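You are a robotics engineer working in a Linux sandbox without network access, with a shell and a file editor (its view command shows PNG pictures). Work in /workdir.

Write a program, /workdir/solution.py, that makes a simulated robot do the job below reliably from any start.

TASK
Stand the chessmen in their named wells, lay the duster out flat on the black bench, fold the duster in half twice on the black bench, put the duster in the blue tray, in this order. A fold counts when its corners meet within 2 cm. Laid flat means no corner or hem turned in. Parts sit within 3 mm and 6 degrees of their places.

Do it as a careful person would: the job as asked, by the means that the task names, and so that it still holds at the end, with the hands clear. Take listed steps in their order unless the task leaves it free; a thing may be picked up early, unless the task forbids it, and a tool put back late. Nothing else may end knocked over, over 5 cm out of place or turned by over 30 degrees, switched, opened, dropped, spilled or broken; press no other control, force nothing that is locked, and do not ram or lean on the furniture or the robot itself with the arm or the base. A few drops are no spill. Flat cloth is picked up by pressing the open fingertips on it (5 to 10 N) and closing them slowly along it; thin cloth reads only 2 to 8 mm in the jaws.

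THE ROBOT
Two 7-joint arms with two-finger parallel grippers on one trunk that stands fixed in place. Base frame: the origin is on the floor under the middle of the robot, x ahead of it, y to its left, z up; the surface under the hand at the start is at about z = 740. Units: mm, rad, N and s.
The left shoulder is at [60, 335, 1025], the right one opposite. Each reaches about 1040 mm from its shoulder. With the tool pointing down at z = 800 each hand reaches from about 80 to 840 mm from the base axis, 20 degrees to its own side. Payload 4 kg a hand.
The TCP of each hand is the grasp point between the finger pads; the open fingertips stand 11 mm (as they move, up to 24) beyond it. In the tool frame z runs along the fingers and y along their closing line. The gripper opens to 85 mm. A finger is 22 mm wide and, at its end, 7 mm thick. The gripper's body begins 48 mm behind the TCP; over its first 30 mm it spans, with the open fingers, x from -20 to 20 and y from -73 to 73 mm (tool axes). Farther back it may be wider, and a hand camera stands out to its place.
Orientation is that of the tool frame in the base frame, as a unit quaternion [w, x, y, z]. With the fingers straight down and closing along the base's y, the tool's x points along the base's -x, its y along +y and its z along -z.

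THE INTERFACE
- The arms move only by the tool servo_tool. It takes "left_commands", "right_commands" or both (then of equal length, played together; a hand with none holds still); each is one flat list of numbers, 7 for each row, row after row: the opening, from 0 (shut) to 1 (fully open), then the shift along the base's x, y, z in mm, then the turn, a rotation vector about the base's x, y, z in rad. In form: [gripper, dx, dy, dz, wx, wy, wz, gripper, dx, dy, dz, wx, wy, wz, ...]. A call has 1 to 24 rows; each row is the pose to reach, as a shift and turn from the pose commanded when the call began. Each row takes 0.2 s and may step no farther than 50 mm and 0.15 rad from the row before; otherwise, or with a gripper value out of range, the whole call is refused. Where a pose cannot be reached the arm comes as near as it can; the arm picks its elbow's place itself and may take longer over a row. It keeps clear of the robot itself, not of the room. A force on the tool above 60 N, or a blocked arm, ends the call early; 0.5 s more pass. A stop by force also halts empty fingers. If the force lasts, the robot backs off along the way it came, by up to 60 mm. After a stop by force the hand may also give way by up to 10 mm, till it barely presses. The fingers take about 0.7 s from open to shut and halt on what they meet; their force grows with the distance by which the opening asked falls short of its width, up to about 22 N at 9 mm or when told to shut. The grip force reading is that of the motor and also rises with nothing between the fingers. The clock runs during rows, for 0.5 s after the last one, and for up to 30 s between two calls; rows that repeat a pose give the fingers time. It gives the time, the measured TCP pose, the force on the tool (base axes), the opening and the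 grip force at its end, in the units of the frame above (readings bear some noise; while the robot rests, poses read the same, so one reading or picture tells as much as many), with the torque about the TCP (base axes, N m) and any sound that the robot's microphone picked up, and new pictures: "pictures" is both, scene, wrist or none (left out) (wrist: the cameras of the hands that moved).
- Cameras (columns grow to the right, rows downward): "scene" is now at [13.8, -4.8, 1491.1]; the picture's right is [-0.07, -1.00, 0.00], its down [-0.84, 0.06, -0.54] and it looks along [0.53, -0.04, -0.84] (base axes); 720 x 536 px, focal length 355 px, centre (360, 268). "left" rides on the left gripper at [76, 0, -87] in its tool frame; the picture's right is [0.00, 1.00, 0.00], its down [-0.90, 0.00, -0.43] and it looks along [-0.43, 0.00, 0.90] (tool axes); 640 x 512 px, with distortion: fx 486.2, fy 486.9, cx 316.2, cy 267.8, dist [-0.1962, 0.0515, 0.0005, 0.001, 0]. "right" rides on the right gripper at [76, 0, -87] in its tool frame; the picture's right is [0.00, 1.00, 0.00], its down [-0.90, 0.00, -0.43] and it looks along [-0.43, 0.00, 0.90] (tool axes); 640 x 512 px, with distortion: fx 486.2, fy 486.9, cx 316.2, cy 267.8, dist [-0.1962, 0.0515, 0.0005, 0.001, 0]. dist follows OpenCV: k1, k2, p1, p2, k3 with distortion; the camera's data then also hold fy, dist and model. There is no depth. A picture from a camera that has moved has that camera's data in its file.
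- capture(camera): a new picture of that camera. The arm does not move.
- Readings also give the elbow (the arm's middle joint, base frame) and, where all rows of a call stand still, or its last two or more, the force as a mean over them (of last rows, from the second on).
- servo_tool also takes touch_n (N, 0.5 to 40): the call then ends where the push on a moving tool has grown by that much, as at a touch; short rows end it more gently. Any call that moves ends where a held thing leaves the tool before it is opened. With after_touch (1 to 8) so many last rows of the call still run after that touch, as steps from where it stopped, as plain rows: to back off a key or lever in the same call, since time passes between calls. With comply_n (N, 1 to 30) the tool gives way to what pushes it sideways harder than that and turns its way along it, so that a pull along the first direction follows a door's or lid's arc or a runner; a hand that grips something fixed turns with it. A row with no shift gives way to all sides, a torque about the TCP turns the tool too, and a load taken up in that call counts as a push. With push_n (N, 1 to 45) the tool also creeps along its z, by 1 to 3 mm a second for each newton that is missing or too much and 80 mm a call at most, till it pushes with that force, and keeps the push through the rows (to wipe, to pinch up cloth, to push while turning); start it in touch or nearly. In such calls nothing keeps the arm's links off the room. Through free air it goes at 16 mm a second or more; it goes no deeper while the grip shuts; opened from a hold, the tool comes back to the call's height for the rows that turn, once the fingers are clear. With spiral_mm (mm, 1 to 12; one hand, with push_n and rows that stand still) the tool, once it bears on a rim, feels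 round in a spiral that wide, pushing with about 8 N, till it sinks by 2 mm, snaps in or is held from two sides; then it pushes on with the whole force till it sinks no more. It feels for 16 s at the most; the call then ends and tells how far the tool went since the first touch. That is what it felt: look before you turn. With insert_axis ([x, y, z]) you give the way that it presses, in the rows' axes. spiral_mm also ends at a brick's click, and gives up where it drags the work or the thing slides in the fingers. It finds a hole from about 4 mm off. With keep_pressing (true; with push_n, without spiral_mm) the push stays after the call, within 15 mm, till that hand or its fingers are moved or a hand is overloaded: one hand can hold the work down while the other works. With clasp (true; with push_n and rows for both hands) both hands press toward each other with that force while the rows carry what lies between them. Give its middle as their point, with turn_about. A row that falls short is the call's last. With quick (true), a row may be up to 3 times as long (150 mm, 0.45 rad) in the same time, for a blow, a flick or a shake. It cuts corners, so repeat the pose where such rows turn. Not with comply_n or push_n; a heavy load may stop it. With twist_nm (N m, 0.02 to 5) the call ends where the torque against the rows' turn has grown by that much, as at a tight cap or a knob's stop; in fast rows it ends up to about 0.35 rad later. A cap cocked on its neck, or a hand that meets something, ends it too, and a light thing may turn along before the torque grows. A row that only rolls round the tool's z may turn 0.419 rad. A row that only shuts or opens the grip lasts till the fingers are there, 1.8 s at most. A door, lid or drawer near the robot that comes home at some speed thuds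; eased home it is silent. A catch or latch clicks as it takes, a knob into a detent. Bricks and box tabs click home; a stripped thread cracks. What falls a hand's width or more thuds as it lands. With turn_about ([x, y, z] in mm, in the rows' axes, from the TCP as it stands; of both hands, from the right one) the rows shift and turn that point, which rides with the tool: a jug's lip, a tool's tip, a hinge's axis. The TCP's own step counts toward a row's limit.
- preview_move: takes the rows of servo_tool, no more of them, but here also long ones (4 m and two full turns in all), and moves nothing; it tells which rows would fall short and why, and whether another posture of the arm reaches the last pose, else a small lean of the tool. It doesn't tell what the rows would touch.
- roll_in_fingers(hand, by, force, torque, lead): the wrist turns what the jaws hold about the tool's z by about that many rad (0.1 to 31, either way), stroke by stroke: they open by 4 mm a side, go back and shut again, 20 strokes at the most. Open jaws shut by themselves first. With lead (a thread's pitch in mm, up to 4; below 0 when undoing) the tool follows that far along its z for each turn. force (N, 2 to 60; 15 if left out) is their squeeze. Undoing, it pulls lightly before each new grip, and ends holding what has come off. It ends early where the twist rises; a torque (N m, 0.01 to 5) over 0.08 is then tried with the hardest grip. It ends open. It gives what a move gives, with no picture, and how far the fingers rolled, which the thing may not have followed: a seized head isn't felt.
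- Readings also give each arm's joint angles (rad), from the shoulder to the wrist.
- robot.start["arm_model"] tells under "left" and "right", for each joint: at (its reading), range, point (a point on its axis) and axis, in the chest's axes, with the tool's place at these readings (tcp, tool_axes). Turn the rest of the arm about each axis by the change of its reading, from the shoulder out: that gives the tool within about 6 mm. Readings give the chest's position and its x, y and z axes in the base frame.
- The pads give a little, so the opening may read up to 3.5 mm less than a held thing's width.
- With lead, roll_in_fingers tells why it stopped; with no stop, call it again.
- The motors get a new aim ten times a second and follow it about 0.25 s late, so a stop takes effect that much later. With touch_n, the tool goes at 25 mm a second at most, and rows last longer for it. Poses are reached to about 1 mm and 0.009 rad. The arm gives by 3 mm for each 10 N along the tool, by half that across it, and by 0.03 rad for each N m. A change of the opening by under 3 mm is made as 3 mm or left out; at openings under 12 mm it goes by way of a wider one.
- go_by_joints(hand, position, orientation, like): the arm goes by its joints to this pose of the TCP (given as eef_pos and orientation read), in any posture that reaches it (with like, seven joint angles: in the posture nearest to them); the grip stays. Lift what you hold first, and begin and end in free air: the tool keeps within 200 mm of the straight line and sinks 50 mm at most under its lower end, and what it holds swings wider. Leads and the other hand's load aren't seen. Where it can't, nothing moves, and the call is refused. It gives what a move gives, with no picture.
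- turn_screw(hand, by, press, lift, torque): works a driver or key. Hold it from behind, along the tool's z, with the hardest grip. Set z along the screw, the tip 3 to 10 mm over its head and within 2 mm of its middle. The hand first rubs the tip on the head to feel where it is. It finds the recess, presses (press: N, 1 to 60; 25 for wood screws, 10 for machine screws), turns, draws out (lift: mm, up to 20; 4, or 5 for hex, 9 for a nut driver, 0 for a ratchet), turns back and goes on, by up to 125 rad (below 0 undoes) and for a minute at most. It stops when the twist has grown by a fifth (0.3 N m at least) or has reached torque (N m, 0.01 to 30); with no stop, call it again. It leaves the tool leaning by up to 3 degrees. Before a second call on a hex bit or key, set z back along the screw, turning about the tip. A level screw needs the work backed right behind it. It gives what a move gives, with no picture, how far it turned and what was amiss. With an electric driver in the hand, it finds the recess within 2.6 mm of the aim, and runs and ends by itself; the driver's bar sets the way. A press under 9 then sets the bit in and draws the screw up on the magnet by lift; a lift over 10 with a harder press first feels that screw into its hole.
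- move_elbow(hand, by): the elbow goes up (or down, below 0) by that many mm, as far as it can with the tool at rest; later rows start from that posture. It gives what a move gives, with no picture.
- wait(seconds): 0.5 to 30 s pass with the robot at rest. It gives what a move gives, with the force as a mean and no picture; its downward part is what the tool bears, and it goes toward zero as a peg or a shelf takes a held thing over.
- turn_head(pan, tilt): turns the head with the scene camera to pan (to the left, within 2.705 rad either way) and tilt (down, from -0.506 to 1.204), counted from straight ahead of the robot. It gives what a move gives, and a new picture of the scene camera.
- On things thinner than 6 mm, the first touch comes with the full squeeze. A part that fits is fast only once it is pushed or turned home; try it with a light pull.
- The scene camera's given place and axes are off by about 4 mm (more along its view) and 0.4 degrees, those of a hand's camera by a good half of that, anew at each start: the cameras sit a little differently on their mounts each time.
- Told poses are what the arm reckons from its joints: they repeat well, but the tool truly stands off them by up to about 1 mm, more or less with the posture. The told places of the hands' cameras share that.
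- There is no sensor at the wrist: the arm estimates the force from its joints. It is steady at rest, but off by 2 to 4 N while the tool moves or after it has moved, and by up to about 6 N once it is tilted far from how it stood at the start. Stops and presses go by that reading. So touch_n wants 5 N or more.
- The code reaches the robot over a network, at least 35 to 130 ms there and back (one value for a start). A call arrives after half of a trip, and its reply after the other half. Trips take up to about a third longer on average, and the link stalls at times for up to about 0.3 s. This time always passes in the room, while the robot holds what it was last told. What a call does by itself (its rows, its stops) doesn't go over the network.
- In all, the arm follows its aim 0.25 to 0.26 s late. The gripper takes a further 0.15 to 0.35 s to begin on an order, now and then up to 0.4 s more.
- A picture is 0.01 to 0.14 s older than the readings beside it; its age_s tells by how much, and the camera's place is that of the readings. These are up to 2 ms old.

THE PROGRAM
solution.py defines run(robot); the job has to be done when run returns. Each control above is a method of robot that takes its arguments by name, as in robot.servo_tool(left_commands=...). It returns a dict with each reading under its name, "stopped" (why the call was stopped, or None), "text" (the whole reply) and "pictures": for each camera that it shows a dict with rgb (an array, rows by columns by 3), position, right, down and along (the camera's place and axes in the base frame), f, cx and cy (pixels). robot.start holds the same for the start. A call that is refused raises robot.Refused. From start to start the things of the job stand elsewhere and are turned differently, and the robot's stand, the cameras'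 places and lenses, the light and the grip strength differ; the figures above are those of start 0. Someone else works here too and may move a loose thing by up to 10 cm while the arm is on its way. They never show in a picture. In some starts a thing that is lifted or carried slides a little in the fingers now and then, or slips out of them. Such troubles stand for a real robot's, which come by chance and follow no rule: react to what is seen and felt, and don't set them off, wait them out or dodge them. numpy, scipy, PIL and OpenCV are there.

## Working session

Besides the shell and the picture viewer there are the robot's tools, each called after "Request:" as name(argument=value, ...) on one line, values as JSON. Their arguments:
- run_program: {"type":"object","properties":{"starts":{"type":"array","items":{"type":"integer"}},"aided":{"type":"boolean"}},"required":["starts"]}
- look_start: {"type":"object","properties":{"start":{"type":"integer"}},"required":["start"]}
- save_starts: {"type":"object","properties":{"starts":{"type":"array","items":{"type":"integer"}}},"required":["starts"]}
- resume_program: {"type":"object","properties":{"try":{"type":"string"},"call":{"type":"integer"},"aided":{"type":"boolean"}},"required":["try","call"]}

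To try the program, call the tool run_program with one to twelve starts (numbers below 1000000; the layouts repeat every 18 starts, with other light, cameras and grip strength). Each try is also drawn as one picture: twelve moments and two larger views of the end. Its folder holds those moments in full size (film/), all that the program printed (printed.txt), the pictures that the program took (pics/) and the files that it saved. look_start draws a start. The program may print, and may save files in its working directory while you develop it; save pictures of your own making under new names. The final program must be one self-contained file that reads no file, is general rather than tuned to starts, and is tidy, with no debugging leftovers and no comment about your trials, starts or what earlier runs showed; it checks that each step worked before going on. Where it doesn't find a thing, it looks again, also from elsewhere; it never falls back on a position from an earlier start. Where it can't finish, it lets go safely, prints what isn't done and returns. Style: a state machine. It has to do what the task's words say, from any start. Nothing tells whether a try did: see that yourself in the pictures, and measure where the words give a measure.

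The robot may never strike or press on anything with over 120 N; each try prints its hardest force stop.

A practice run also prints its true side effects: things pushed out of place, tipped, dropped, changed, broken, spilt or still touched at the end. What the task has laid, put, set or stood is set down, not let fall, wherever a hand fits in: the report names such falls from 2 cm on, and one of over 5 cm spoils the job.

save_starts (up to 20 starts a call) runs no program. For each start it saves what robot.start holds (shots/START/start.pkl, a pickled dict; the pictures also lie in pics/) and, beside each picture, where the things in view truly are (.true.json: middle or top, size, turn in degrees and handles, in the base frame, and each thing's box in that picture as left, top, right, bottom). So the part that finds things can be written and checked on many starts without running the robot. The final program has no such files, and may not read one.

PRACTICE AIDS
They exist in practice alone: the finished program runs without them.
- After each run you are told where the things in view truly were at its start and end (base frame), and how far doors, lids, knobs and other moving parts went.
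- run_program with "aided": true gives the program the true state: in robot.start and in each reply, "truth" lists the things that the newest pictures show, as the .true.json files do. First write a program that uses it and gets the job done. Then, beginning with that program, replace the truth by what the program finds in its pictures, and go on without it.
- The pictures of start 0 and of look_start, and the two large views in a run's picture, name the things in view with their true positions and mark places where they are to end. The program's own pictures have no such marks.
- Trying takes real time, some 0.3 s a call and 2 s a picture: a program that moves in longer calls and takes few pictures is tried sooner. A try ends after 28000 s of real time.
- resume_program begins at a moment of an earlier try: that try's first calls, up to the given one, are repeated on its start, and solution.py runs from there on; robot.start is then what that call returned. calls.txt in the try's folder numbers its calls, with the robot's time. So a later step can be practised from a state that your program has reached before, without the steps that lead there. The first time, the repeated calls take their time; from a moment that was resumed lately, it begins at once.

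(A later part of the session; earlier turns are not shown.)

```bash
cd /workdir; cat src/m_clothjob.py
```

```text
# ---------------------------------------------------------------- handling the duster

PRESS = 7.0
SCAN_HEIGHT, SCAN_RADIUS = 440.0, 95.0
CAMERA_TILT = 0.445
UPRIGHT = np.zeros(3)
LEANS = (0.5, 0.3, 0.1)
HANG = 123.0  # how far the folded duster hangs from the fingertips
ONTO_BENCH = ((220, 158, 0), (205, 132, 0.1), (120, 93, 0.4), (68, 58, 0.7), (28, 28, 0.9), (0, 9, 1),
              (-32, 14, 1), (-46, 50, 1))
INTO_TRAY = ((215, 170, 0), (205, 137, 0), (140, 126, 0.2), (85, 76, 0.5), (28, 35, 0.9), (0, 15, 1),
             (-25, 26, 1), (-40, 59, 1))
TRAY_STANCES = ((0.9, 340), (2.4, 300), (3.9, 340), (5.4, 270))


class Hold:
    """Where and how a hand pinches the duster."""

    def __init__(self, arm, place, body, opening, pleat=None, step=0.0):
        self.arm, self.place, self.opening = arm, np.array(place, float), opening
        self.body = body          # the way from the fingers into the cloth
        self.pleat = body if pleat is None else pleat
        self.yaw = bearing(self.pleat)
        self.turn = 0.0           # how far the hand turns before it lets go
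        self.step = step          # how much higher the inner finger stands, where the outer one is on the bench

    def pose(self, rise=0.0):
        """The hand over the hold; far out it leans, in the way that keeps both fingertips level."""
        for lean in (0, 0.1, -0.1, 0.2, -0.2, 0.3, -0.3):
            frame = turn(at_height(-left_of(self.body) * self.step / self.opening, 0)) @ tool_frame(self.yaw, lean)
            position = at_height(self.place, BENCH_Z + 11 * abs(lean) + self.step)
            position -= fingertip_reach(self.opening) * frame[:, 2]
            if np.linalg.norm(position + 110 * UP - WRIST_TO_TCP * frame[:, 2] - self.arm.shoulder) < 712:
                break
        return position + rise * UP, frame

    def stance(self, rise, lean, ahead=0.0):
        """The hand with its shut fingertips over the hold, or ahead of it, and swung toward the cloth's body."""
        frame = turn(at_height(-lean * left_of(self.body), 0)) @ tool_frame(self.yaw)
        return at_height(self.place + ahead * self.body, BENCH_Z + rise) - fingertip_reach(0) * frame[:, 2], frame

    def giving_way(self, middle):
        """The shift during the pinch that keeps the inner finger as far from `middle` as it was."""
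        if self.step:
            return self.body * self.opening / 2
        toward = unit(middle - self.place)
        room = max(np.linalg.norm(middle - self.place) - 62, 0)
        return toward * min(abs(toward @ left_of(self.pleat)) * self.opening / 2, room)

    def spreading(self, frame, forward, outward):
        """Steps (opening, shift) in which the jaws open and move on, so that the cloth stays taut."""
        ways = np.array([forward, outward])
        shares = np.abs(ways @ frame[:2, 1])
        steps = [(opening, shares * opening / 2) for opening in np.linspace(14, self.opening, 4)]
        steps += [(self.opening, shares * self.opening / 2 + further) for further in ((7, 2), (14, 4), (21, 6))]
        return [(opening, at_height(gone @ ways, 0)) for opening, gone in steps]


def fingertip_pose(arm, tip, frame):
    """The shut hand's pose with its fingertips at `tip`, leaning from `frame` only as far as reach demands."""
    axis = np.cross(-UP, at_height(unit(tip[:2] - arm.shoulder[:2]), 0))
    for swing in itertools.chain([0], *((a, -a) for a in np.radians(np.arange(2, 62, 2)))):
        leaning = turn(swing * axis) @ frame
        position = tip - fingertip_reach(0) * leaning[:, 2] + 11 * abs(leaning[2, 0]) * UP
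        if 280 < np.linalg.norm(position - WRIST_TO_TCP * leaning[:, 2] - arm.shoulder) < 695:
            break
    return position, leaning


class Carry:
    """One hold, or two (left, right) that are moved like the ends of a bar.

    A station is the bar's middle, the fingertips' height over the bench, the share of the
    bar's swing and of the hands' turns that is done, and the hands' lean.
    """

    def __init__(self, holds, swing=0.0):
        self.holds, self.swing = holds, swing
        self.arms = [hold.arm for hold in holds]
        self.width = np.linalg.norm(holds[0].place - holds[-1].place)

    @property
    def middle(self):
        return (self.holds[0].place + self.holds[-1].place) / 2

    def bar(self, share=1.0):
        return heading(bearing(self.holds[0].place - self.holds[-1].place) + share * self.swing)

    def end(self, hold):
        return 0 if len(self.holds) == 1 else 1 if hold is self.holds[0] else -1

    def poses(self, hold, stations):
        half = self.end(hold) * self.width / 2
        return [fingertip_pose(hold.arm, at_height(middle + half * self.bar(share), BENCH_Z + rise),
                               turn(lean) @ tool_frame(hold.yaw + share * hold.turn))
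                for middle, rise, share, lean in stations]

    def ways(self, stations):
        return {hold.arm: self.poses(hold, stations) for hold in self.holds}

    def follow_hands(self):
        """Takes the holds' places, and the width between them, from where the fingertips are."""
        for hold in self.holds:
            hold.place = hold.arm.fingertips[:2]
        self.width = np.linalg.norm(self.holds[0].place - self.holds[-1].place)

    def rising(self, goal, rise):
        """Stations that lift what is held and bring it over a place."""
        return [(self.middle + gone * (goal - self.middle), 30 + climbed * (rise - 30), gone, UPRIGHT)
                for climbed, gone in ((0.5, 0), (0.8, 0.15), (0.95, 0.4), (1, 0.7), (1, 1))]


def middle_of(places):
    return (places.min(0) + places.max(0)) / 2


def find_front_edge(view):
    """The x of the bench's front edge: its lit top begins behind its shaded face."""
    plan = Plan((170, -240), (450, 240), 2.0)
    shade = np.log(np.median(plan.of(view, view.rgb[..., 2]), 1) + 5)
    return plan.points[ndimage.gaussian_filter1d(shade, 1.5, order=1).argmax(), 0, 0] + 8


class Handling(Workplace):
    """Ways to look at the duster, to pinch it, to carry it and to let it go."""

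    def __init__(self, robot):
        super().__init__(robot)
        self.lane = self.shape = None

    def measure_tray(self, stances):
        """Looks at the tray with the right hand's camera; returns the views that agree on it."""
        arm, views = self.right, []
        for view, _ in self.overviews((480, -250)):
            tray = search_tray(view)
            if tray:
                break
        else:
            raise Setback('the tray is not to be seen')
        self.tray, arm.grip = tray, FULL_OPENING
        for roll, distance in stances:
            yaws = bearing(tray.centre - arm.shoulder[:2]) + roll + np.array([0, 0.3, -0.3, 0.6, -0.6])
            poses = self.look_poses(arm, tray.place((0, 0)), distance, 0.2, yaws, lean=-0.2)
            if poses:
                self.travel(arm, *poses[0][1:])
                view = self.body.look('right')
                seen = PlateView(Tray, view, fingers_in(view, arm))
                found = seen.fit(search_tray(view) or tray, (14, 7, 4, 2, 1.5), free_height=3)
                flog('tray view',found.pose,found.support,len(seen.which)) #DBG
                if found.support > 0.6:
                    if np.linalg.norm(found.centre - tray.centre) > 20:
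                        views = []
                    self.tray = tray = found
                    views.append(seen)
        return views

    def calibrate_on_tray(self):
        """Measures the tray from all round, and with it the right hand camera's mounting."""
        views = self.measure_tray(TRAY_STANCES)
        if len(views) < 3:
            raise Setback('the tray could not be measured')
        self.body.mount_errors['right'], self.tray, _ = calibrate_camera(views, self.tray)
        flog('tray',self.body.mount_errors['right'][:3],np.degrees(self.body.mount_errors['right'][3:])*10,self.tray.pose,'front',self.front) #DBG

    def choose_lane(self):
        """Finds a clear place for the flat duster, with a run-up behind it."""
        front = self.front
        square = Plan((-SIDE / 2, -SIDE / 2), (SIDE / 2 + 1, SIDE / 2 + 1), SIDE / 10).points.reshape(-1, 2)
        run_up = Plan((SIDE / 2, -SIDE / 2), (330, SIDE / 2 + 1), SIDE / 10).points.reshape(-1, 2)
        best = (np.inf, None)
        for pose in itertools.product(front + np.arange(176, 275, 14), np.arange(-250, 100, 7),
                                      np.radians([-15, -8, 0, 8])):
            lane = Plate(*pose)
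            lying, swept = lane.place(square, BENCH_Z), lane.place(run_up, BENCH_Z)
            gaps = [self.tray.distance(lying).min() * 1.5, self.stand.distance(lying).min(),
                    self.stand.distance(swept).min() + 15, (lying[:, 0].min() - front) * 1.5,
                    *(np.linalg.norm(lying[:, :2] - place, axis=1).min() - 30 for place in self.loose_places())]
            if self.leaflet:
                gaps.append(np.linalg.norm(lying[:, None] - self.leaflet.points[:36], axis=2).min() - 40)
            cost = np.sum(np.exp(-np.array(gaps) / 25)) + (abs(pose[1] + 40) + 4 * abs(pose[0] - 470)) / 2000 + abs(pose[2]) / 3
            if cost < best[0]:
                best = (cost, lane)
        self.lane = lane = best[1]
        lane.front, lane.back = (front - lane.centre[0]) - abs(np.tan(lane.yaw)) * SIDE / 2, 330.0
        if self.leaflet:
            local = lane.local(self.leaflet.points)
            lane.back = min([lane.back, *local[np.abs(local[:, 1]) < SIDE / 2 + 15, 0] - 20])
        flog('lane',lane.pose,np.degrees(lane.yaw),lane.front,lane.back,best[0]) #DBG

    def spot_duster(self):
        """Rough places on the duster, by the head camera."""
        for view, _ in self.overviews((480, -40)):
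            for pixels in blobs(yellow_mask(view), 150):
                places = view.on_plane(pixels, BENCH_Z + 10)[:, :2]
                if BENCH_PLAN.holds(places.mean(0)):
                    return places
        raise Setback('the duster is not to be seen')

    def stand_by(self, arm):
        """The pose where a hand waits, clear of the duster and of the other hand's view."""
        position = np.array([450.0, -70.0 + 450.0 * arm.side, 1000.0])
        return position, tool_frame(bearing(arm.shoulder - position), -0.2)

    def scan(self, centre):
        """Looks down on the duster from four places with a hand camera."""
        options = []
        for arm, yaw in itertools.product(self.body.arms, np.arange(24) * np.pi / 12):
            poses = []
            for corner in range(4):
                aside = at_height(SCAN_RADIUS * heading(yaw + np.pi / 4 + corner * np.pi / 2), 0)
                frame = turn(np.cross(UP, aside) / SCAN_HEIGHT) @ tool_frame(yaw + 0.12 * (corner - 1.5), -CAMERA_TILT)
                eye = at_height(centre + 38 * heading(yaw), BENCH_Z + SCAN_HEIGHT) + aside
                poses.append((eye - frame @ CAMERA_IN_TOOL, frame))
            cost = max(arm.strain(*pose) for pose in poses) + 0.05 * self.effort(arm, *poses[0])
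            cost += 0.15 * abs(np.cos(2 * yaw))
            options.append((cost + 10 * (arm.name not in self.body.mount_errors), arm, poses))
        cost, arm, poses = min(options, key=lambda option: option[0])
        other = self.body.other(arm)
        flog('scan by',arm.name,cost) #DBG
        arm.grip = FULL_OPENING
        away = other.path([self.stand_by(other)])
        self.body.play({arm: arm.path([(None, None)] * min(len(away) - 1, 3) + poses[:1]), other: away})
        other.straighten()
        self.shape = Shape(self.look_from(arm, poses), centre)
        arm.straighten()
        dump(self, centre) #DBG
        return self.shape

    def look_from(self, arm, poses):
        views, hidden = [], []
        for pose in poses:
            if np.linalg.norm(pose[0] - arm.position) > 5:
                arm.move(pose)
            views.append(self.body.look(arm.name))
            hidden.append(fingers_in(views[-1], arm))
        self.last_views=views,hidden #DBG
        return Stereo(views, hidden)

    def examine_at(self, centre):
        """Scans the duster where it should be, and looks for it afresh if it is not there."""
        try:
            if np.linalg.norm(self.scan(centre).centre - centre) > 70:
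                self.scan(self.shape.centre)
        except Setback:
            self.scan(middle_of(self.spot_duster()))
        return self.shape

    def hand_risk(self, arm, poses, obstacles):
        """How hard it is for an arm to pass through these poses; infinite if it cannot."""
        rolls = [arm.posture(*pose)[2] for pose in poses]
        strain = max(arm.strain(*pose) for pose in poses)
        if strain > 1.05 or np.abs(np.diff(rolls)).max() > 2:
            return np.inf
        gap = min(hand_clearance(*pose, 26, obstacles) for pose in poses)
        return np.inf if gap < 6 else 1.5 * strain ** 2 + 3 / gap

    def arrange(self, carry, stations, turns):
        """Gives each hand its best yaw and turn (cost, angle) for the stations; tells the cost."""
        obstacles, choices = self.obstacles(), []
        for hold, options in zip(carry.holds, turns):
            choices.append([])
            for hold.yaw in bearing(hold.pleat) + np.array([0, np.pi]):
                if hold.place[0] < self.front + 32 or hand_clearance(*hold.pose(), hold.opening, obstacles) < 7:
                    continue
                for cost, hold.turn in options:
                    poses = [hold.pose(), hold.pose(110), *carry.poses(hold, stations)]
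                    cost += self.hand_risk(hold.arm, poses, obstacles)
                    if cost < np.inf:
                        choices[-1].append((cost, hold.yaw, hold.turn, poses))
                        break
        best = (np.inf, ())
        for choice in itertools.product(*choices):
            cost = sum(option[0] for option in choice)
            if len(choice) > 1 and cost < best[0]:
                gap = min(self.body.gap_between(dict(zip(carry.arms, pair)))
                          for pair in zip(choice[0][3], choice[1][3]))
                cost += np.inf if gap < 110 else max(150 - gap, 0) / 30
            best = min(best, (cost, choice), key=lambda option: option[0])
        for hold, (_, yaw, angle, _) in zip(carry.holds, best[1]):
            hold.yaw, hold.turn = yaw, angle
        return best[0]

    def glide(self, ways, step=30.0):
        """Moves the hands in step through their waypoints (position, frame)."""
        paths = {arm: [(arm.grip, arm.position, arm.frame)] for arm in ways}
        for goals in zip(*ways.values()):
            legs = [(path, goal - path[-1][1], rotvec_of(frame @ path[-1][2].T))
                    for path, (goal, frame) in zip(paths.values(), goals)]
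            count = int(np.ceil(max(max(np.linalg.norm(shift) / step, np.linalg.norm(rotvec) / 0.13, 1)
                                    for _, shift, rotvec in legs)))
            for path, shift, rotvec in legs:
                grip, position, frame = path[-1]
< truncated lines 295-540 >
...he lane, or in over the bench's front edge."""
        lane = self.lane
        if trail > 0:
            end = max(min(SIDE / 2 + 18, lane.back - 110) - length, lane.front + 95)
            start = min(end + length + 145, lane.back)
            profile = [(start, length + 45), (start - 10, length - 10), (start - 110, length - 75),
                       (end + 80, 45), (end - 12, 26), (end, 11)]
        else:
            edge = lane.front
            end = np.clip(edge + length + 25, SIDE / 2 - 62, max(650 - lane.centre[0], SIDE / 2 - 62))
            profile = [(edge - 35, length + 45), (edge - 35, 100), (edge + 30, 45), (end - 50, 28),
                       (end + 12, 26), (end, 11)]
        return [(lane.place((along, 0), BENCH_Z)[:2], rise, 1, UPRIGHT) for along, rise in profile]

    def plan_spread(self, spots, arms, trail=None):
        """Cost, carry and stations for hanging the duster by one or two spots and laying it out."""
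        a, b = spots[0], spots[-1]
        hems = [a.hems[1], b.hems[0]] if self.shape.joined(a, b) else [None, None]
        holds = sorted(map(self.hold_at, arms, spots, hems), key=lambda hold: -hold.arm.side)
        carry, (forward, across) = Carry(holds), self.lane.axes.T
        if 0 < carry.width < 135:
            return (np.inf,)
        if len(holds) > 1:
            carry.swing = wrap(bearing(across) - bearing(carry.bar(0)))
            ahead = -left_of(carry.bar(0))
            sides = [hold.body @ ahead for hold in holds]
            trail = np.sign(sum(sides) + 0.004 * (self.shape.centre - carry.middle) @ ahead)
            tips = {arm: spot.is_tip for arm, spot in zip(arms, spots)}
            goals = [forward * (np.sign(side) if abs(side) > 0.3 else trail) - across * hold.arm.side * tips[hold.arm]
                     for hold, side in zip(holds, sides)]
            angles = [carry.swing if hems[0] is not None else wrap(bearing(goal) - hold.yaw)
                      for goal, hold in zip(goals, holds)]
        else:
            angles = [wrap(bearing(forward * trail) - holds[0].yaw)]
        turns = [[(2 * abs(angle) * (1 - share), angle * share) for share in (1, 0.75, 0.5, 0.25)] for angle in angles]
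        by_corners = len(spots) > 1 and all(spot.is_tip and spot.doubt < 6 for spot in spots)
        length = 255 if by_corners else 310 if len(spots) > 1 else 350
        rising = carry.rising(self.lane.place((120 if trail > 0 else -100, 0), BENCH_Z)[:2], length + 70)
        laying = self.laying(trail, length)
        return self.arrange(carry, rising + laying, turns) + 0.8 * (trail > 0), carry, rising, laying

    def best_spread(self):
        tips, best = self.shape.tips()[:7], (np.inf,)
        corners = [tip for tip in tips if tip.doubt < 4]
        options = [(14 + min(tip.doubt, 3.5 + 0.3 * tip.doubt) + 15 * max(self.shape.area / SIDE ** 2 - 0.45, 0) - 1.5 * trail,
                    [tip], [arm], trail) for tip in tips[:4] for arm in self.body.arms for trail in (-1, 1)]
        for a, b in itertools.permutations(tips + self.shape.hems(), 2):
            cost = self.pair_cost(a, b, corners)
            options += [(cost, [a, b], arms, None) for arms in (self.body.arms, self.body.arms[::-1])
                        if cost < np.inf and arms[0].side * unit(a.place - b.place) @ self.lane.axes[:, 1] > -0.45]
        options = [(cost + self.whim(), *option) for cost, *option in options]
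        for count, (cost, *option) in enumerate(sorted(options, key=lambda option: option[0])):
            if cost + 1 >= best[0]:
                break
            if count > 60 and len(option[0]) > 1 and not all(spot.is_tip for spot in option[0]) and count % 5:
                continue
            extra, *plan = self.plan_spread(*option)
            if cost + extra < best[0]:
                best = (cost + extra, *plan)
                self.note=''.join('c' if p.is_tip else 'h' for p in option[0])+('-' if plan[2][0][0][0]<plan[2][-1][0][0] else '+'); self.note=self.note.upper() if self.shape.joined(option[0][0],option[0][-1]) else self.note; said=(cost,extra,self.note,*[(p.place.round().tolist(),round(p.doubt,1)) for p in option[0]]) #DBG
        if best[0] < np.inf: flog(' spread',*said) #DBG
        return best[1:]

    def spread(self):
        """Hangs the duster by the best spots that show, and drags it out over the lane."""
        self.stalls = self.stalls + 1 if self.shape.area > 0.97 * SIDE ** 2 else 0
        plan, self.last_area = self.best_spread(), self.shape.area
        if not plan:
            return self.move_duster
        carry, rising, laying = plan
        self.pick_up(carry)
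        self.glide(carry.ways(rising), 40)
        self.check_grip(carry)
        if len(carry.holds) > 1:
            self.stretch(carry, 300)
            self.glide(carry.ways(rising[-1:]))
        self.shake(carry)
        forward = unit(laying[-1][0] - laying[0][0])
        laying = self.fit_in(carry, laying, forward)
        self.glide(carry.ways(laying), 28)
        self.unpinch(carry, forward)
        return self.laid(laying[-1][0] - 110 * forward)

    def crowding(self, middle, travel, half):
        """High if a cloth of these half sizes, lying here, would be near the stand, the tray or the edge."""
        points = Plate(*middle, bearing(travel)).place(edge_model(np.array(half), 0)[0], BENCH_Z)
        gaps = [self.tray.distance(points).min(), self.stand.distance(points).min(), points[:, 0].min() - self.front]
        return 8 * np.sum(np.exp(-np.array(gaps) / 14))

    def plan_hanging(self, holds, end, travel, lean, profile):
        """Cost, carry and stations for hanging the duster by a crease and laying it down behind the hands.

        The profile tells how far before their end and how high the fingertips pass, and with what share of the
        lean. Its last two stations come after the fingers have opened.
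        """
        carry, axis = Carry([copy.copy(hold) for hold in holds]), at_height(lean * left_of(travel), 0)
        carry.swing = wrap(bearing(left_of(travel)) - bearing(holds[0].pleat), np.pi)
        stations = [(end - back * travel, rise, 1, share * axis) for back, rise, share in profile]
        laying, leaving = stations[:-2], stations[-2:]
        start, top, _, first_lean = laying[0]
        rising = [(carry.middle, 70, 0, UPRIGHT), (carry.middle, top, 0, UPRIGHT)]
        rising += [(carry.middle + gone * (start - carry.middle), top, gone, gone * first_lean) for gone in (0.25, 0.5, 0.75, 1)]
        cost = self.arrange(carry, rising + laying + leaving, [[(0, carry.swing)]] * 2)
        if cost < np.inf:
            twist = max(abs(frame[2, 0]) for hold in carry.holds for _, frame in carry.poses(hold, laying))
            cost += 0.5 * abs(carry.swing) + 2 * (0.5 - lean) + 14 * max(twist - 0.2, 0)
        return cost, carry, rising, laying, leaving

    def best_hanging(self, options):
        """The way of travel and the plan that cost least; an option is a cost and plan_hanging's arguments."""
        best = (np.inf,)
        for extra, *option in sorted(options, key=lambda option: option[0]):
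            if extra + 0.5 < best[0]:
                cost, *plan = self.plan_hanging(*option)
                cost += extra + self.whim()
                if cost < best[0]:
                    best = (cost, option[2], *plan)
                    said=(cost,extra,len(option[0]),option[1],round(np.degrees(bearing(option[2]))),option[3],round(np.degrees(plan[0].swing))) #DBG
        if best[0] == np.inf:
            raise Setback('the hands cannot take the duster where it lies')
        flog(' hang',*said) #DBG
        return best[1:]

    def hang_and_lay(self, carry, rising, laying, leaving, opening):
        """Lifts the held crease, lays the duster down behind it, and slips the fingers off forward."""
        self.glide(carry.ways(rising), 25)
        SNAP(self,'hang') #DBG
        self.check_grip(carry)
        self.glide(carry.ways(laying), 20)
        SNAP(self,'laid') #DBG
        for arm in carry.arms:
            arm.grip = opening
        self.body.servo({arm: [[opening / FULL_OPENING, 0, 0, 0, 0, 0, 0]] * 2 for arm in carry.arms})
        self.glide(carry.ways(leaving), 14)
        with contextlib.suppress(Setback):
            self.glide(carry.ways([(leaving[-1][0], 170, 1, UPRIGHT)]), 40)

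    def fold_places(self, ways, shifts, leans, half):
        """Cost, hands' end, way of travel and lean for laying the folded duster, of these half sizes, near the lane."""
        for (extra, angle), shift, lean in itertools.product(ways, shifts, leans):
            travel = heading(np.radians(angle))
            goal = self.lane.centre + shift[0] * travel + shift[1] * left_of(travel)
            extra += self.crowding(goal, travel, half) + self.crowding(goal - 90 * travel, travel, half) / 2
            yield extra + np.linalg.norm(goal - (490, -20)) / 150, goal + (HANG - SIDE / 4) * travel, travel, lean

    def side_middles(self):
        corners = self.shape.corners()
        return (corners + np.roll(corners, -1, 0)) / 2

    def first_fold(self):
        """Pinches the middles of two opposite hems, lifts them, and lays the two halves down together."""
        middles, options = self.side_middles(), []
        ways = [(0, -90), (0, 90), (0.5, -105), (0.5, 75), (0.5, -75), (0.5, 105)]
        shifts, places = list(itertools.product((0, 28, 55), (0, 35, -35))), []
        for extra, end, travel, lean in self.fold_places(ways, shifts, LEANS, (SIDE / 4, SIDE / 2)):
            room = self.arch_holds(end + 23 * travel, end - HANG * travel)[1]
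            places.append((extra + max(35 - room, 0) ** 2 / 100, end, travel, lean))
        for ends in zip(middles, np.roll(middles, 2, 0)):
            if unit(ends[0] - ends[1])[1] > -0.3:
                holds = [Hold(arm, end + 17 * unit(other - end), unit(other - end), 44)
                         for arm, end, other in zip(self.body.arms, ends, ends[::-1])]
                options += [(extra, holds, *place, ONTO_BENCH) for extra, *place in places]
        travel, carry, rising, laying, leaving = self.best_hanging(options)
        self.pick_up(carry)
        self.hang_and_lay(carry, rising, laying, leaving, 16)
        self.creases = [travel]
        return self.laid(laying[-1][0] - 50 * travel)

    def arch_holds(self, crease, hems):
        """The lifting and the catching hold, by the middles of the crease and of the open hems, and the room they have."""
        along, obstacles = unit(hems - crease), self.obstacles()
        arm = self.left if along[1] < 0 else self.right
        lifting, catching = Hold(arm, crease + 8 * along, along, 54), Hold(self.body.other(arm), hems - 21 * along, -along, 60)
        poses = lifting.stance(0, 0), lifting.stance(56, 0.3), catching.stance(9, 0.3)
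        return [lifting, catching], min(hand_clearance(*pose, 60, obstacles) for pose in poses)

    def second_fold(self):
        """Takes the folded duster by the middles of its crease and of its open hems, and draws it in
        over the bench's front edge, which strokes the hanging corners back. The new crease is left
        standing up a little, for the fingers to scoop it up later."""
        middles, options = self.side_middles(), []
        k = np.argmax(middles @ self.creases[0])
        holds, room = self.arch_holds(middles[k], middles[k - 2])
        if room < 7:
            raise Setback('the hands have no room for the second fold')
        order = holds[0].arm.side
        ways, shifts = [(0, 0), (0.7, -12), (0.7, 12)], list(itertools.product((0, -50), (0, 50, 100)))
        for extra, end, travel, lean in self.fold_places(ways, shifts, (0.2, 0), (SIDE / 4, SIDE / 4)):
            edge = (end[0] - self.front + 75 * abs(travel[1])) / travel[0]
            profile = [(edge + 35, HANG + 45, 0.6), (edge + 35, 75, 0.6), (edge - 30, 48, 0.7), (28, 30, 0.9), (0, 11, 1),
                       (-20, 22, 1), (-36, 55, 1)]
            options.append((extra, holds[::order], end, travel, lean, profile))
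        travel, carry, rising, laying, leaving = self.best_hanging(options)
        self.take_both_layers(carry, *carry.holds[::order])
        self.hang_and_lay(carry, rising[1:], laying, leaving, 24)
        self.creases = [heading(bearing(self.creases[0]) + carry.swing), travel]
        return self.laid(laying[-1][0] - 50 * travel)

    def take_both_layers(self, carry, lifting, catching):
        """A pinch at the open hems would take the upper layer only. So one hand pinches the crease and lifts,
        till both layers rise in an arch between the other hand's open fingers, which then shut on it."""
        self.hover([lifting, catching], [lifting.pose(110), catching.stance(110, 0.3)])
        self.take_up([lifting], lifts=(3, 6))
        self.glide({catching.arm: [catching.stance(9, 0.3)]}, 20)
        self.glide({lifting.arm: [lifting.stance(56, 0.3, 7)]}, 6)
        self.glide({catching.arm: [catching.stance(18, 0.3)]}, 6)
        SNAP(self,'arch',catching.arm) #DBG
        catching.arm.set_grip(14, 4)
        catching.arm.set_grip(0)
        SNAP(self,'caught',catching.arm) #DBG
        if catching.arm.opening < 2.5:
            raise Setback('the arch could not be gripped')
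        self.glide({hold.arm: [hold.stance(90, 0, 6)] for hold in carry.holds}, 12)
        self.stretch(carry, carry.width + 4)
        carry.width -= 2

    def put_in_tray(self):
        """Scoops up the second crease, a little toward the open hems, and draws the duster in over the tray's rim."""
        corners, options = self.shape.corners(), []
        sides = np.roll(corners, -1, 0) - corners
        k = np.argmin([left_of(unit(side)) @ self.creases[1] for side in sides])
        along = unit(sides[k])
        inward, offset = left_of(along), -22 * np.sign(along @ self.creases[0])
        place = corners[k] + sides[k] / 2 + 7 * inward + offset * along
        square = self.tray.yaw + np.pi / 2 * round((bearing(-inward) - self.tray.yaw) / (np.pi / 2))
        for arm, slant, lean in itertools.product(self.body.arms, (0, -0.12), LEANS):
            travel = heading(square + slant)
            options.append((2 * (arm is self.left) + 4 * abs(slant), [Hold(arm, place, inward, 34, along, step=2.5)],
                            self.tray.centre + 51 * travel + offset * left_of(travel), travel, lean, INTO_TRAY))
        travel, carry, rising, laying, leaving = self.best_hanging(options)
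        hold = carry.holds[0]
        self.hover([hold], [hold.pose(110)])
        self.pinch([hold], hold.place, lifts=(4, 8))
        SNAP(self,'scooped',hold.arm) #DBG
        if hold.arm.opening < 2.3:
            hold.arm.set_grip(24)
            raise Setback('the fingers did not get all the layers')
        carry.follow_hands()
        self.hang_and_lay(carry, rising, laying, leaving, 24)
        self.creases = [heading(bearing(side) + carry.swing) for side in self.creases]
        return self.laid(self.tray.centre)
```

```bash
cd /workdir; sed -n 293,542p src/m_clothjob.py
```

```text
            for path, shift, rotvec in legs:
                grip, position, frame = path[-1]
                path += [(grip, position + t * shift, turn(t * rotvec) @ frame)
                         for t in np.arange(1, count + 1) / count]
        self.body.play({arm: path[1:] for arm, path in paths.items()}, tolerance=14)

    def press(self, holds, force=PRESS):
        self.body.servo({h.arm: [[h.arm.grip / FULL_OPENING, 0, 0, 0, 0, 0, 0]] * 8 for h in holds},
                        push_n=force)

    def hover(self, holds, poses):
        """Brings the open hands to poses over their holds, and makes sure that the duster is still there."""
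        for arm in self.body.arms:
            if all(hold.arm is not arm for hold in holds):
                self.travel(arm, *self.stand_by(arm))
        for hold, pose in sorted(zip(holds, poses), key=lambda pair: np.linalg.norm(pair[0].arm.position - pair[1][0])):
            hold.arm.grip = hold.opening
            self.travel(hold.arm, *pose)
            if len(holds) > 1:
                hold.arm.raise_elbow()
        view = self.body.look(hold.arm.name)
        if self.shape.has_moved(view, fingers_in(view, hold.arm) | arms_in(view, [self.body.other(hold.arm)])):
            raise Setback('the duster is not where it was')

    def pinch(self, holds, middle, lifts):
        """Presses the open fingertips on the cloth and closes them along it.

        Meanwhile each hand gives way toward `middle`, so that two do not pull at each other.
        """
        for hold in holds:
            hold.arm.grip = hold.opening
        self.glide({h.arm: [h.pose(35)] for h in holds})
        self.glide({h.arm: [h.pose(6)] for h in holds}, 10)
        self.press(holds)
        rows = {}
        for hold in holds:
            openings, way = [*np.linspace(hold.opening, 15, 5)[1:], 0, 0, 0], hold.giving_way(middle)
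            rows[hold.arm] = [[o / FULL_OPENING, *way * (1 - o / hold.opening), 0, 0, 0, 0] for o in openings]
            hold.arm.grip = 0.0
        self.body.servo(rows, push_n=PRESS)
        self.body.servo({h.arm: [[0, 0, 0, rise, 0, 0, 0] for rise in lifts] for h in holds})
        for h in holds: flog('  pinched',h.arm.name,h.place,h.opening,h.arm.opening) #DBG

    def take_up(self, holds, lifts=(6, 14, 22, 30)):
        """Pinches at all the holds, deeper in the cloth where it fails."""
        missing, middle = holds, np.mean([hold.place for hold in holds], 0)
        for _ in range(3):
            self.pinch(missing, middle, lifts)
            missing = [hold for hold in holds if hold.arm.opening < 1.55]
            if not missing:
                return
            for hold in missing:
                hold.place, hold.opening = hold.place + 6 * hold.body, hold.opening + 7
                hold.arm.set_grip(hold.opening)
        raise Setback('the duster could not be pinched')

    def pick_up(self, carry):
        self.hover(carry.holds, [hold.pose(110) for hold in carry.holds])
        self.take_up(carry.holds)
        carry.follow_hands()

    def check_grip(self, carry):
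        if min(arm.opening for arm in carry.arms) < 0.9:
            raise Setback('the duster slipped from the fingers')

    def tension(self):
        bar = unit(self.left.position - self.right.position)
        return (self.right.reading('contact_force') - self.left.reading('contact_force')) @ bar / 2

    def stretch(self, carry, widest):
        """Draws the hands apart, step by step, until the cloth between them is just taut."""
        for _ in range(30):
            apart = self.left.position - self.right.position
            carry.width, tension = np.linalg.norm(apart), self.tension()
            if tension > 3.2 or carry.width > widest:
                break
            self.body.servo({arm: [[0, *3 * arm.side * unit(apart), 0, 0, 0]] for arm in carry.arms})
            self.check_grip(carry)
        flog('  stretched',carry.width,tension,self.left.opening,self.right.opening) #DBG
        carry.width -= max(tension - 2.5, 0)

    def shake(self, carry):
        swing = at_height(45 * left_of(carry.bar()), 0)
        rows = [[0, *(k * swing), 0, 0, 0] for k in (1, 1, -1, -1, 1, 1, -1, -1, 0, 0, 0, 0, 0)]
        self.body.servo({arm: rows for arm in carry.arms}, quick=True)

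    def unpinch(self, carry, forward):
        """Presses the fingertips down and opens them, which spreads the pleat again."""
        self.press(carry.holds, 5.0)
        rows = {}
        for hold in carry.holds:
            steps = hold.spreading(hold.arm.frame, forward, carry.end(hold) * carry.bar())
            rows[hold.arm] = [[opening / FULL_OPENING, *shift, 0, 0, 0] for opening, shift in steps]
            hold.arm.grip = hold.opening
        self.body.servo(rows, push_n=5.0)
        self.body.servo({arm: [[arm.grip / FULL_OPENING, 0, 0, rise, 0, 0, 0]
                               for rise in (10, 25, 60, 100, 140)] for arm in carry.arms})

    def fit_in(self, carry, laying, forward):
        """Shifts the stations aside or back, and narrows the hands if need be, till they have room to let go."""
        obstacles = self.obstacles()

        def room(hold, stations):
            poses = carry.poses(hold, stations)
            position, frame = poses[-1]
            opening, shift = hold.spreading(frame, forward, carry.end(hold) * carry.bar())[-1]
            passing = min(hand_clearance(a + t * (b - a), frame, 0, obstacles)
                          for (a, _), (b, _) in zip(poses, poses[1:]) for t in (0.3, 0.6, 1))
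            return min(passing, hand_clearance(position + shift, frame, opening, obstacles))

        width = carry.width
        changes = itertools.product((0, 10, 20, 35, 50, 80) if width > 220 else [0], (0, 15, 30, 50), range(-35, 36, 7))
        for narrower, short, aside in sorted(changes, key=lambda change: np.abs(change) @ (5, 1, 1)):
            carry.width, shift = width - narrower, aside * self.lane.axes[:, 1]
            stations = [(middle + shift, *rest) for middle, *rest in laying[:-3]]
            stations += [(middle + shift - short * forward, *rest) for middle, *rest in laying[-3:]]
            if all(room(hold, stations[-4:]) > 7 for hold in carry.holds):
                flog('  fit in',f'{aside}/{short}',carry.width) #DBG
                return stations
        raise Setback('there is no room to lay the duster down')

    def clear_place(self, coming_from):
        """A free place on the bench for the duster in a heap, with a free way to it."""
        places = Plan((self.front + 150, -300), (640, 160), 15.0).points.reshape(-1, 2)
        gaps = [plate.distance(places) for plate in (self.stand, self.tray) if plate]
        for man in self.loose_places():
            gaps.append(np.linalg.norm(places - man, axis=1) - 30)
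            gaps.append(np.min([np.linalg.norm(coming_from + t * (places - coming_from) - man, axis=1)
                                for t in (0.25, 0.5, 0.75)], 0) + 60)
        costs = np.sum(np.exp(-np.array(gaps) / 50), 0) + np.linalg.norm(places - (480, -60), axis=1) / 2500
        return places[costs.argmin()]

    def put_down(self):
        """Lowers the duster onto a free place, if a hand holds it, and opens that hand."""
        holding = [arm for arm in self.body.arms if arm.grip == 0 and arm.opening > 0.9]
        for arm in self.body.arms:
            if arm not in holding and arm.grip == 0:
                arm.set_grip(30)
        if not holding:
            return
        if len(holding) == 1:
            other = self.body.other(holding[0])
            self.travel(other, *self.stand_by(other))
        middle = np.mean([arm.fingertips for arm in holding], 0)
        goal = self.clear_place(middle[:2])
        high = max(middle[2], BENCH_Z + 260)
        shifts = [(middle[:2], high), (goal + (50, 0), high), (goal - (30, 0), BENCH_Z + 30)]
        self.glide({arm: [fingertip_pose(arm, at_height(arm.fingertips[:2] - middle[:2] + place, height),
                                         tool_frame(swing_and_yaw(arm.frame)[1]))
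                          for place, height in shifts] for arm in holding})
        for arm in holding:
            arm.set_grip(30)


class Cloth(Handling):
    """States that lay out, fold and put away the duster."""

    def __init__(self, robot):
        super().__init__(robot)
        self.last_area = 0.0
        self.stalls = 0       # how often in a row the duster has lain nearly flat, but not quite
        self.creases = []     # for each fold made so far, the side of the duster that its crease is on
        self.expected = None  # where the duster should be

    def find_duster(self):
        """Looks where the duster and the things around it are, and chooses a place to lay it out."""
        self.heap = None
        if self.failures or self.loose_places():
            self.survey_bench()
        self.measure_tray(TRAY_STANCES[1:2])
        self.choose_lane()
        self.expected = middle_of(self.spot_duster())
        return self.examine

    def examine(self):
        """Scans the duster and decides on the next step. Ends the work if it lies folded in the tray."""
        shape, folds = self.examine_at(self.expected), len(self.creases)
        overhangs = shape.outline[:, 0].min() < self.front - 4
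        if shape.untidiness(self.creases) > 1 or overhangs or self.failures > 3:
            self.creases = []
            return self.move_duster if self.tray.distance(shape.centre) < 0 else self.spread
        if folds < 2:
            return (self.first_fold, self.second_fold)[folds]
        self.measure_tray(TRAY_STANCES[1:2])
        flog('  tray margin',self.tray.distance(shape.outline).max()) #DBG
        return None if self.tray.distance(shape.outline).max() < -4 else self.put_in_tray

    def laid(self, place):
        """Notes that a step went through, and goes on to look at its result."""
        self.expected, self.failures = place, 0
        return self.examine

    def move_duster(self):
        """Lifts the duster by any place that the fingers can get at, and lays it on a free place."""
        shape, obstacles, options = self.shape, self.obstacles(), []
        depth = ndimage.distance_transform_edt(shape.mask)[::12, ::12]
        places = shape.plan.points[::12, ::12][depth > min(25, 0.7 * depth.max())]
        for place, arm in itertools.product(places, self.body.arms):
            cost = shape.height_at(place) / 15 + np.linalg.norm(place - shape.centre) / 30
            for way in heading(bearing(place - arm.shoulder[:2]) + np.arange(1, 5) * np.pi / 4).T:
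                hold = Hold(arm, place, way, 56)
                gap = hand_clearance(*hold.pose(), hold.opening, obstacles)
                if gap > 9:
                    options.append((cost + 60 / gap + 3 * arm.strain(*hold.pose()), hold))
        for _, hold in sorted(options, key=lambda option: option[0] + self.whim()):
            carry, goal = Carry([hold]), self.clear_place(hold.place)
            stations = [(place, rise, 1, UPRIGHT) for place, rise in (
                (hold.place, 180), (hold.place, 350), (goal + (70, 0), 350), (goal + (40, 0), 190), (goal - (45, 0), 18))]
            if self.arrange(carry, stations, [[(abs(angle), angle) for angle in (0, 0.8, -0.8)]]) < np.inf:
                self.pick_up(carry)
                self.glide(carry.ways(stations), 30)
                self.unpinch(carry, heading(np.pi))
                return self.laid(goal)
        raise Setback('the duster is out of reach')

    @staticmethod
    def hold_at(arm, spot, hem=None):
        """A pinch near a spot. Its pleat runs along the `hem` that the hands share, else into the cloth."""
        if hem is None:
            inset, opening = (40, 56) if spot.is_tip else (16, 46)
            return Hold(arm, spot.place + inset * spot.inward, spot.inward, opening)
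        across = left_of(hem) * np.sign(left_of(hem) @ spot.inward)
        return Hold(arm, spot.place + 37 * across + 16 * spot.is_tip * hem, spot.inward, 48, hem)

    def pair_cost(self, a, b, corners):
        """Low for two spots, `b` counter-clockwise from `a`, that are likely to lie on one hem."""
        shape, length, along = self.shape, np.linalg.norm(b.place - a.place), unit(b.place - a.place)
        if length < 120:
            return np.inf
        cost = sum(min(spot.doubt, 3.5 + 0.3 * spot.doubt) for spot in (a, b))
        if self.stalls % 3 == 2 and a.is_tip and b.is_tip:
            cost *= -0.5  # a corner that hanging does not mend is pressed flat by being held
        if shape.joined(a, b):
            cost += (2 + 2 * (shape.area > 0.85 * SIDE ** 2)) * (2 - a.is_tip - b.is_tip) - length / 45
        elif a.is_tip and b.is_tip and not shape.joined(b, a):
            facing = min(a.inward @ along, -b.inward @ along)
            cost += 4 - min(length, SIDE) / 70 + 20 * max(facing - 0.8, 0) + 8 * (length > SIDE + 12)
        elif not (a.is_tip or b.is_tip) and any(shape.joined(a, c) and shape.joined(c, b) for c in corners):
            cost += 10 - length / 70
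        else:
            return np.inf
        if shape.area > 0.7 * SIDE ** 2:
            as_before = abs(along @ self.lane.axes[:, 1]) > 0.7 and shape.area < self.last_area + 0.02 * SIDE ** 2
            cost += shape.folds_facing(along) / 40 + 6 * as_before
        return cost

    def laying(self, trail, length):
        """Stations that drag the hanging duster down onto the lane, or in over the bench's front edge."""
        lane = self.lane
        if trail > 0:
```

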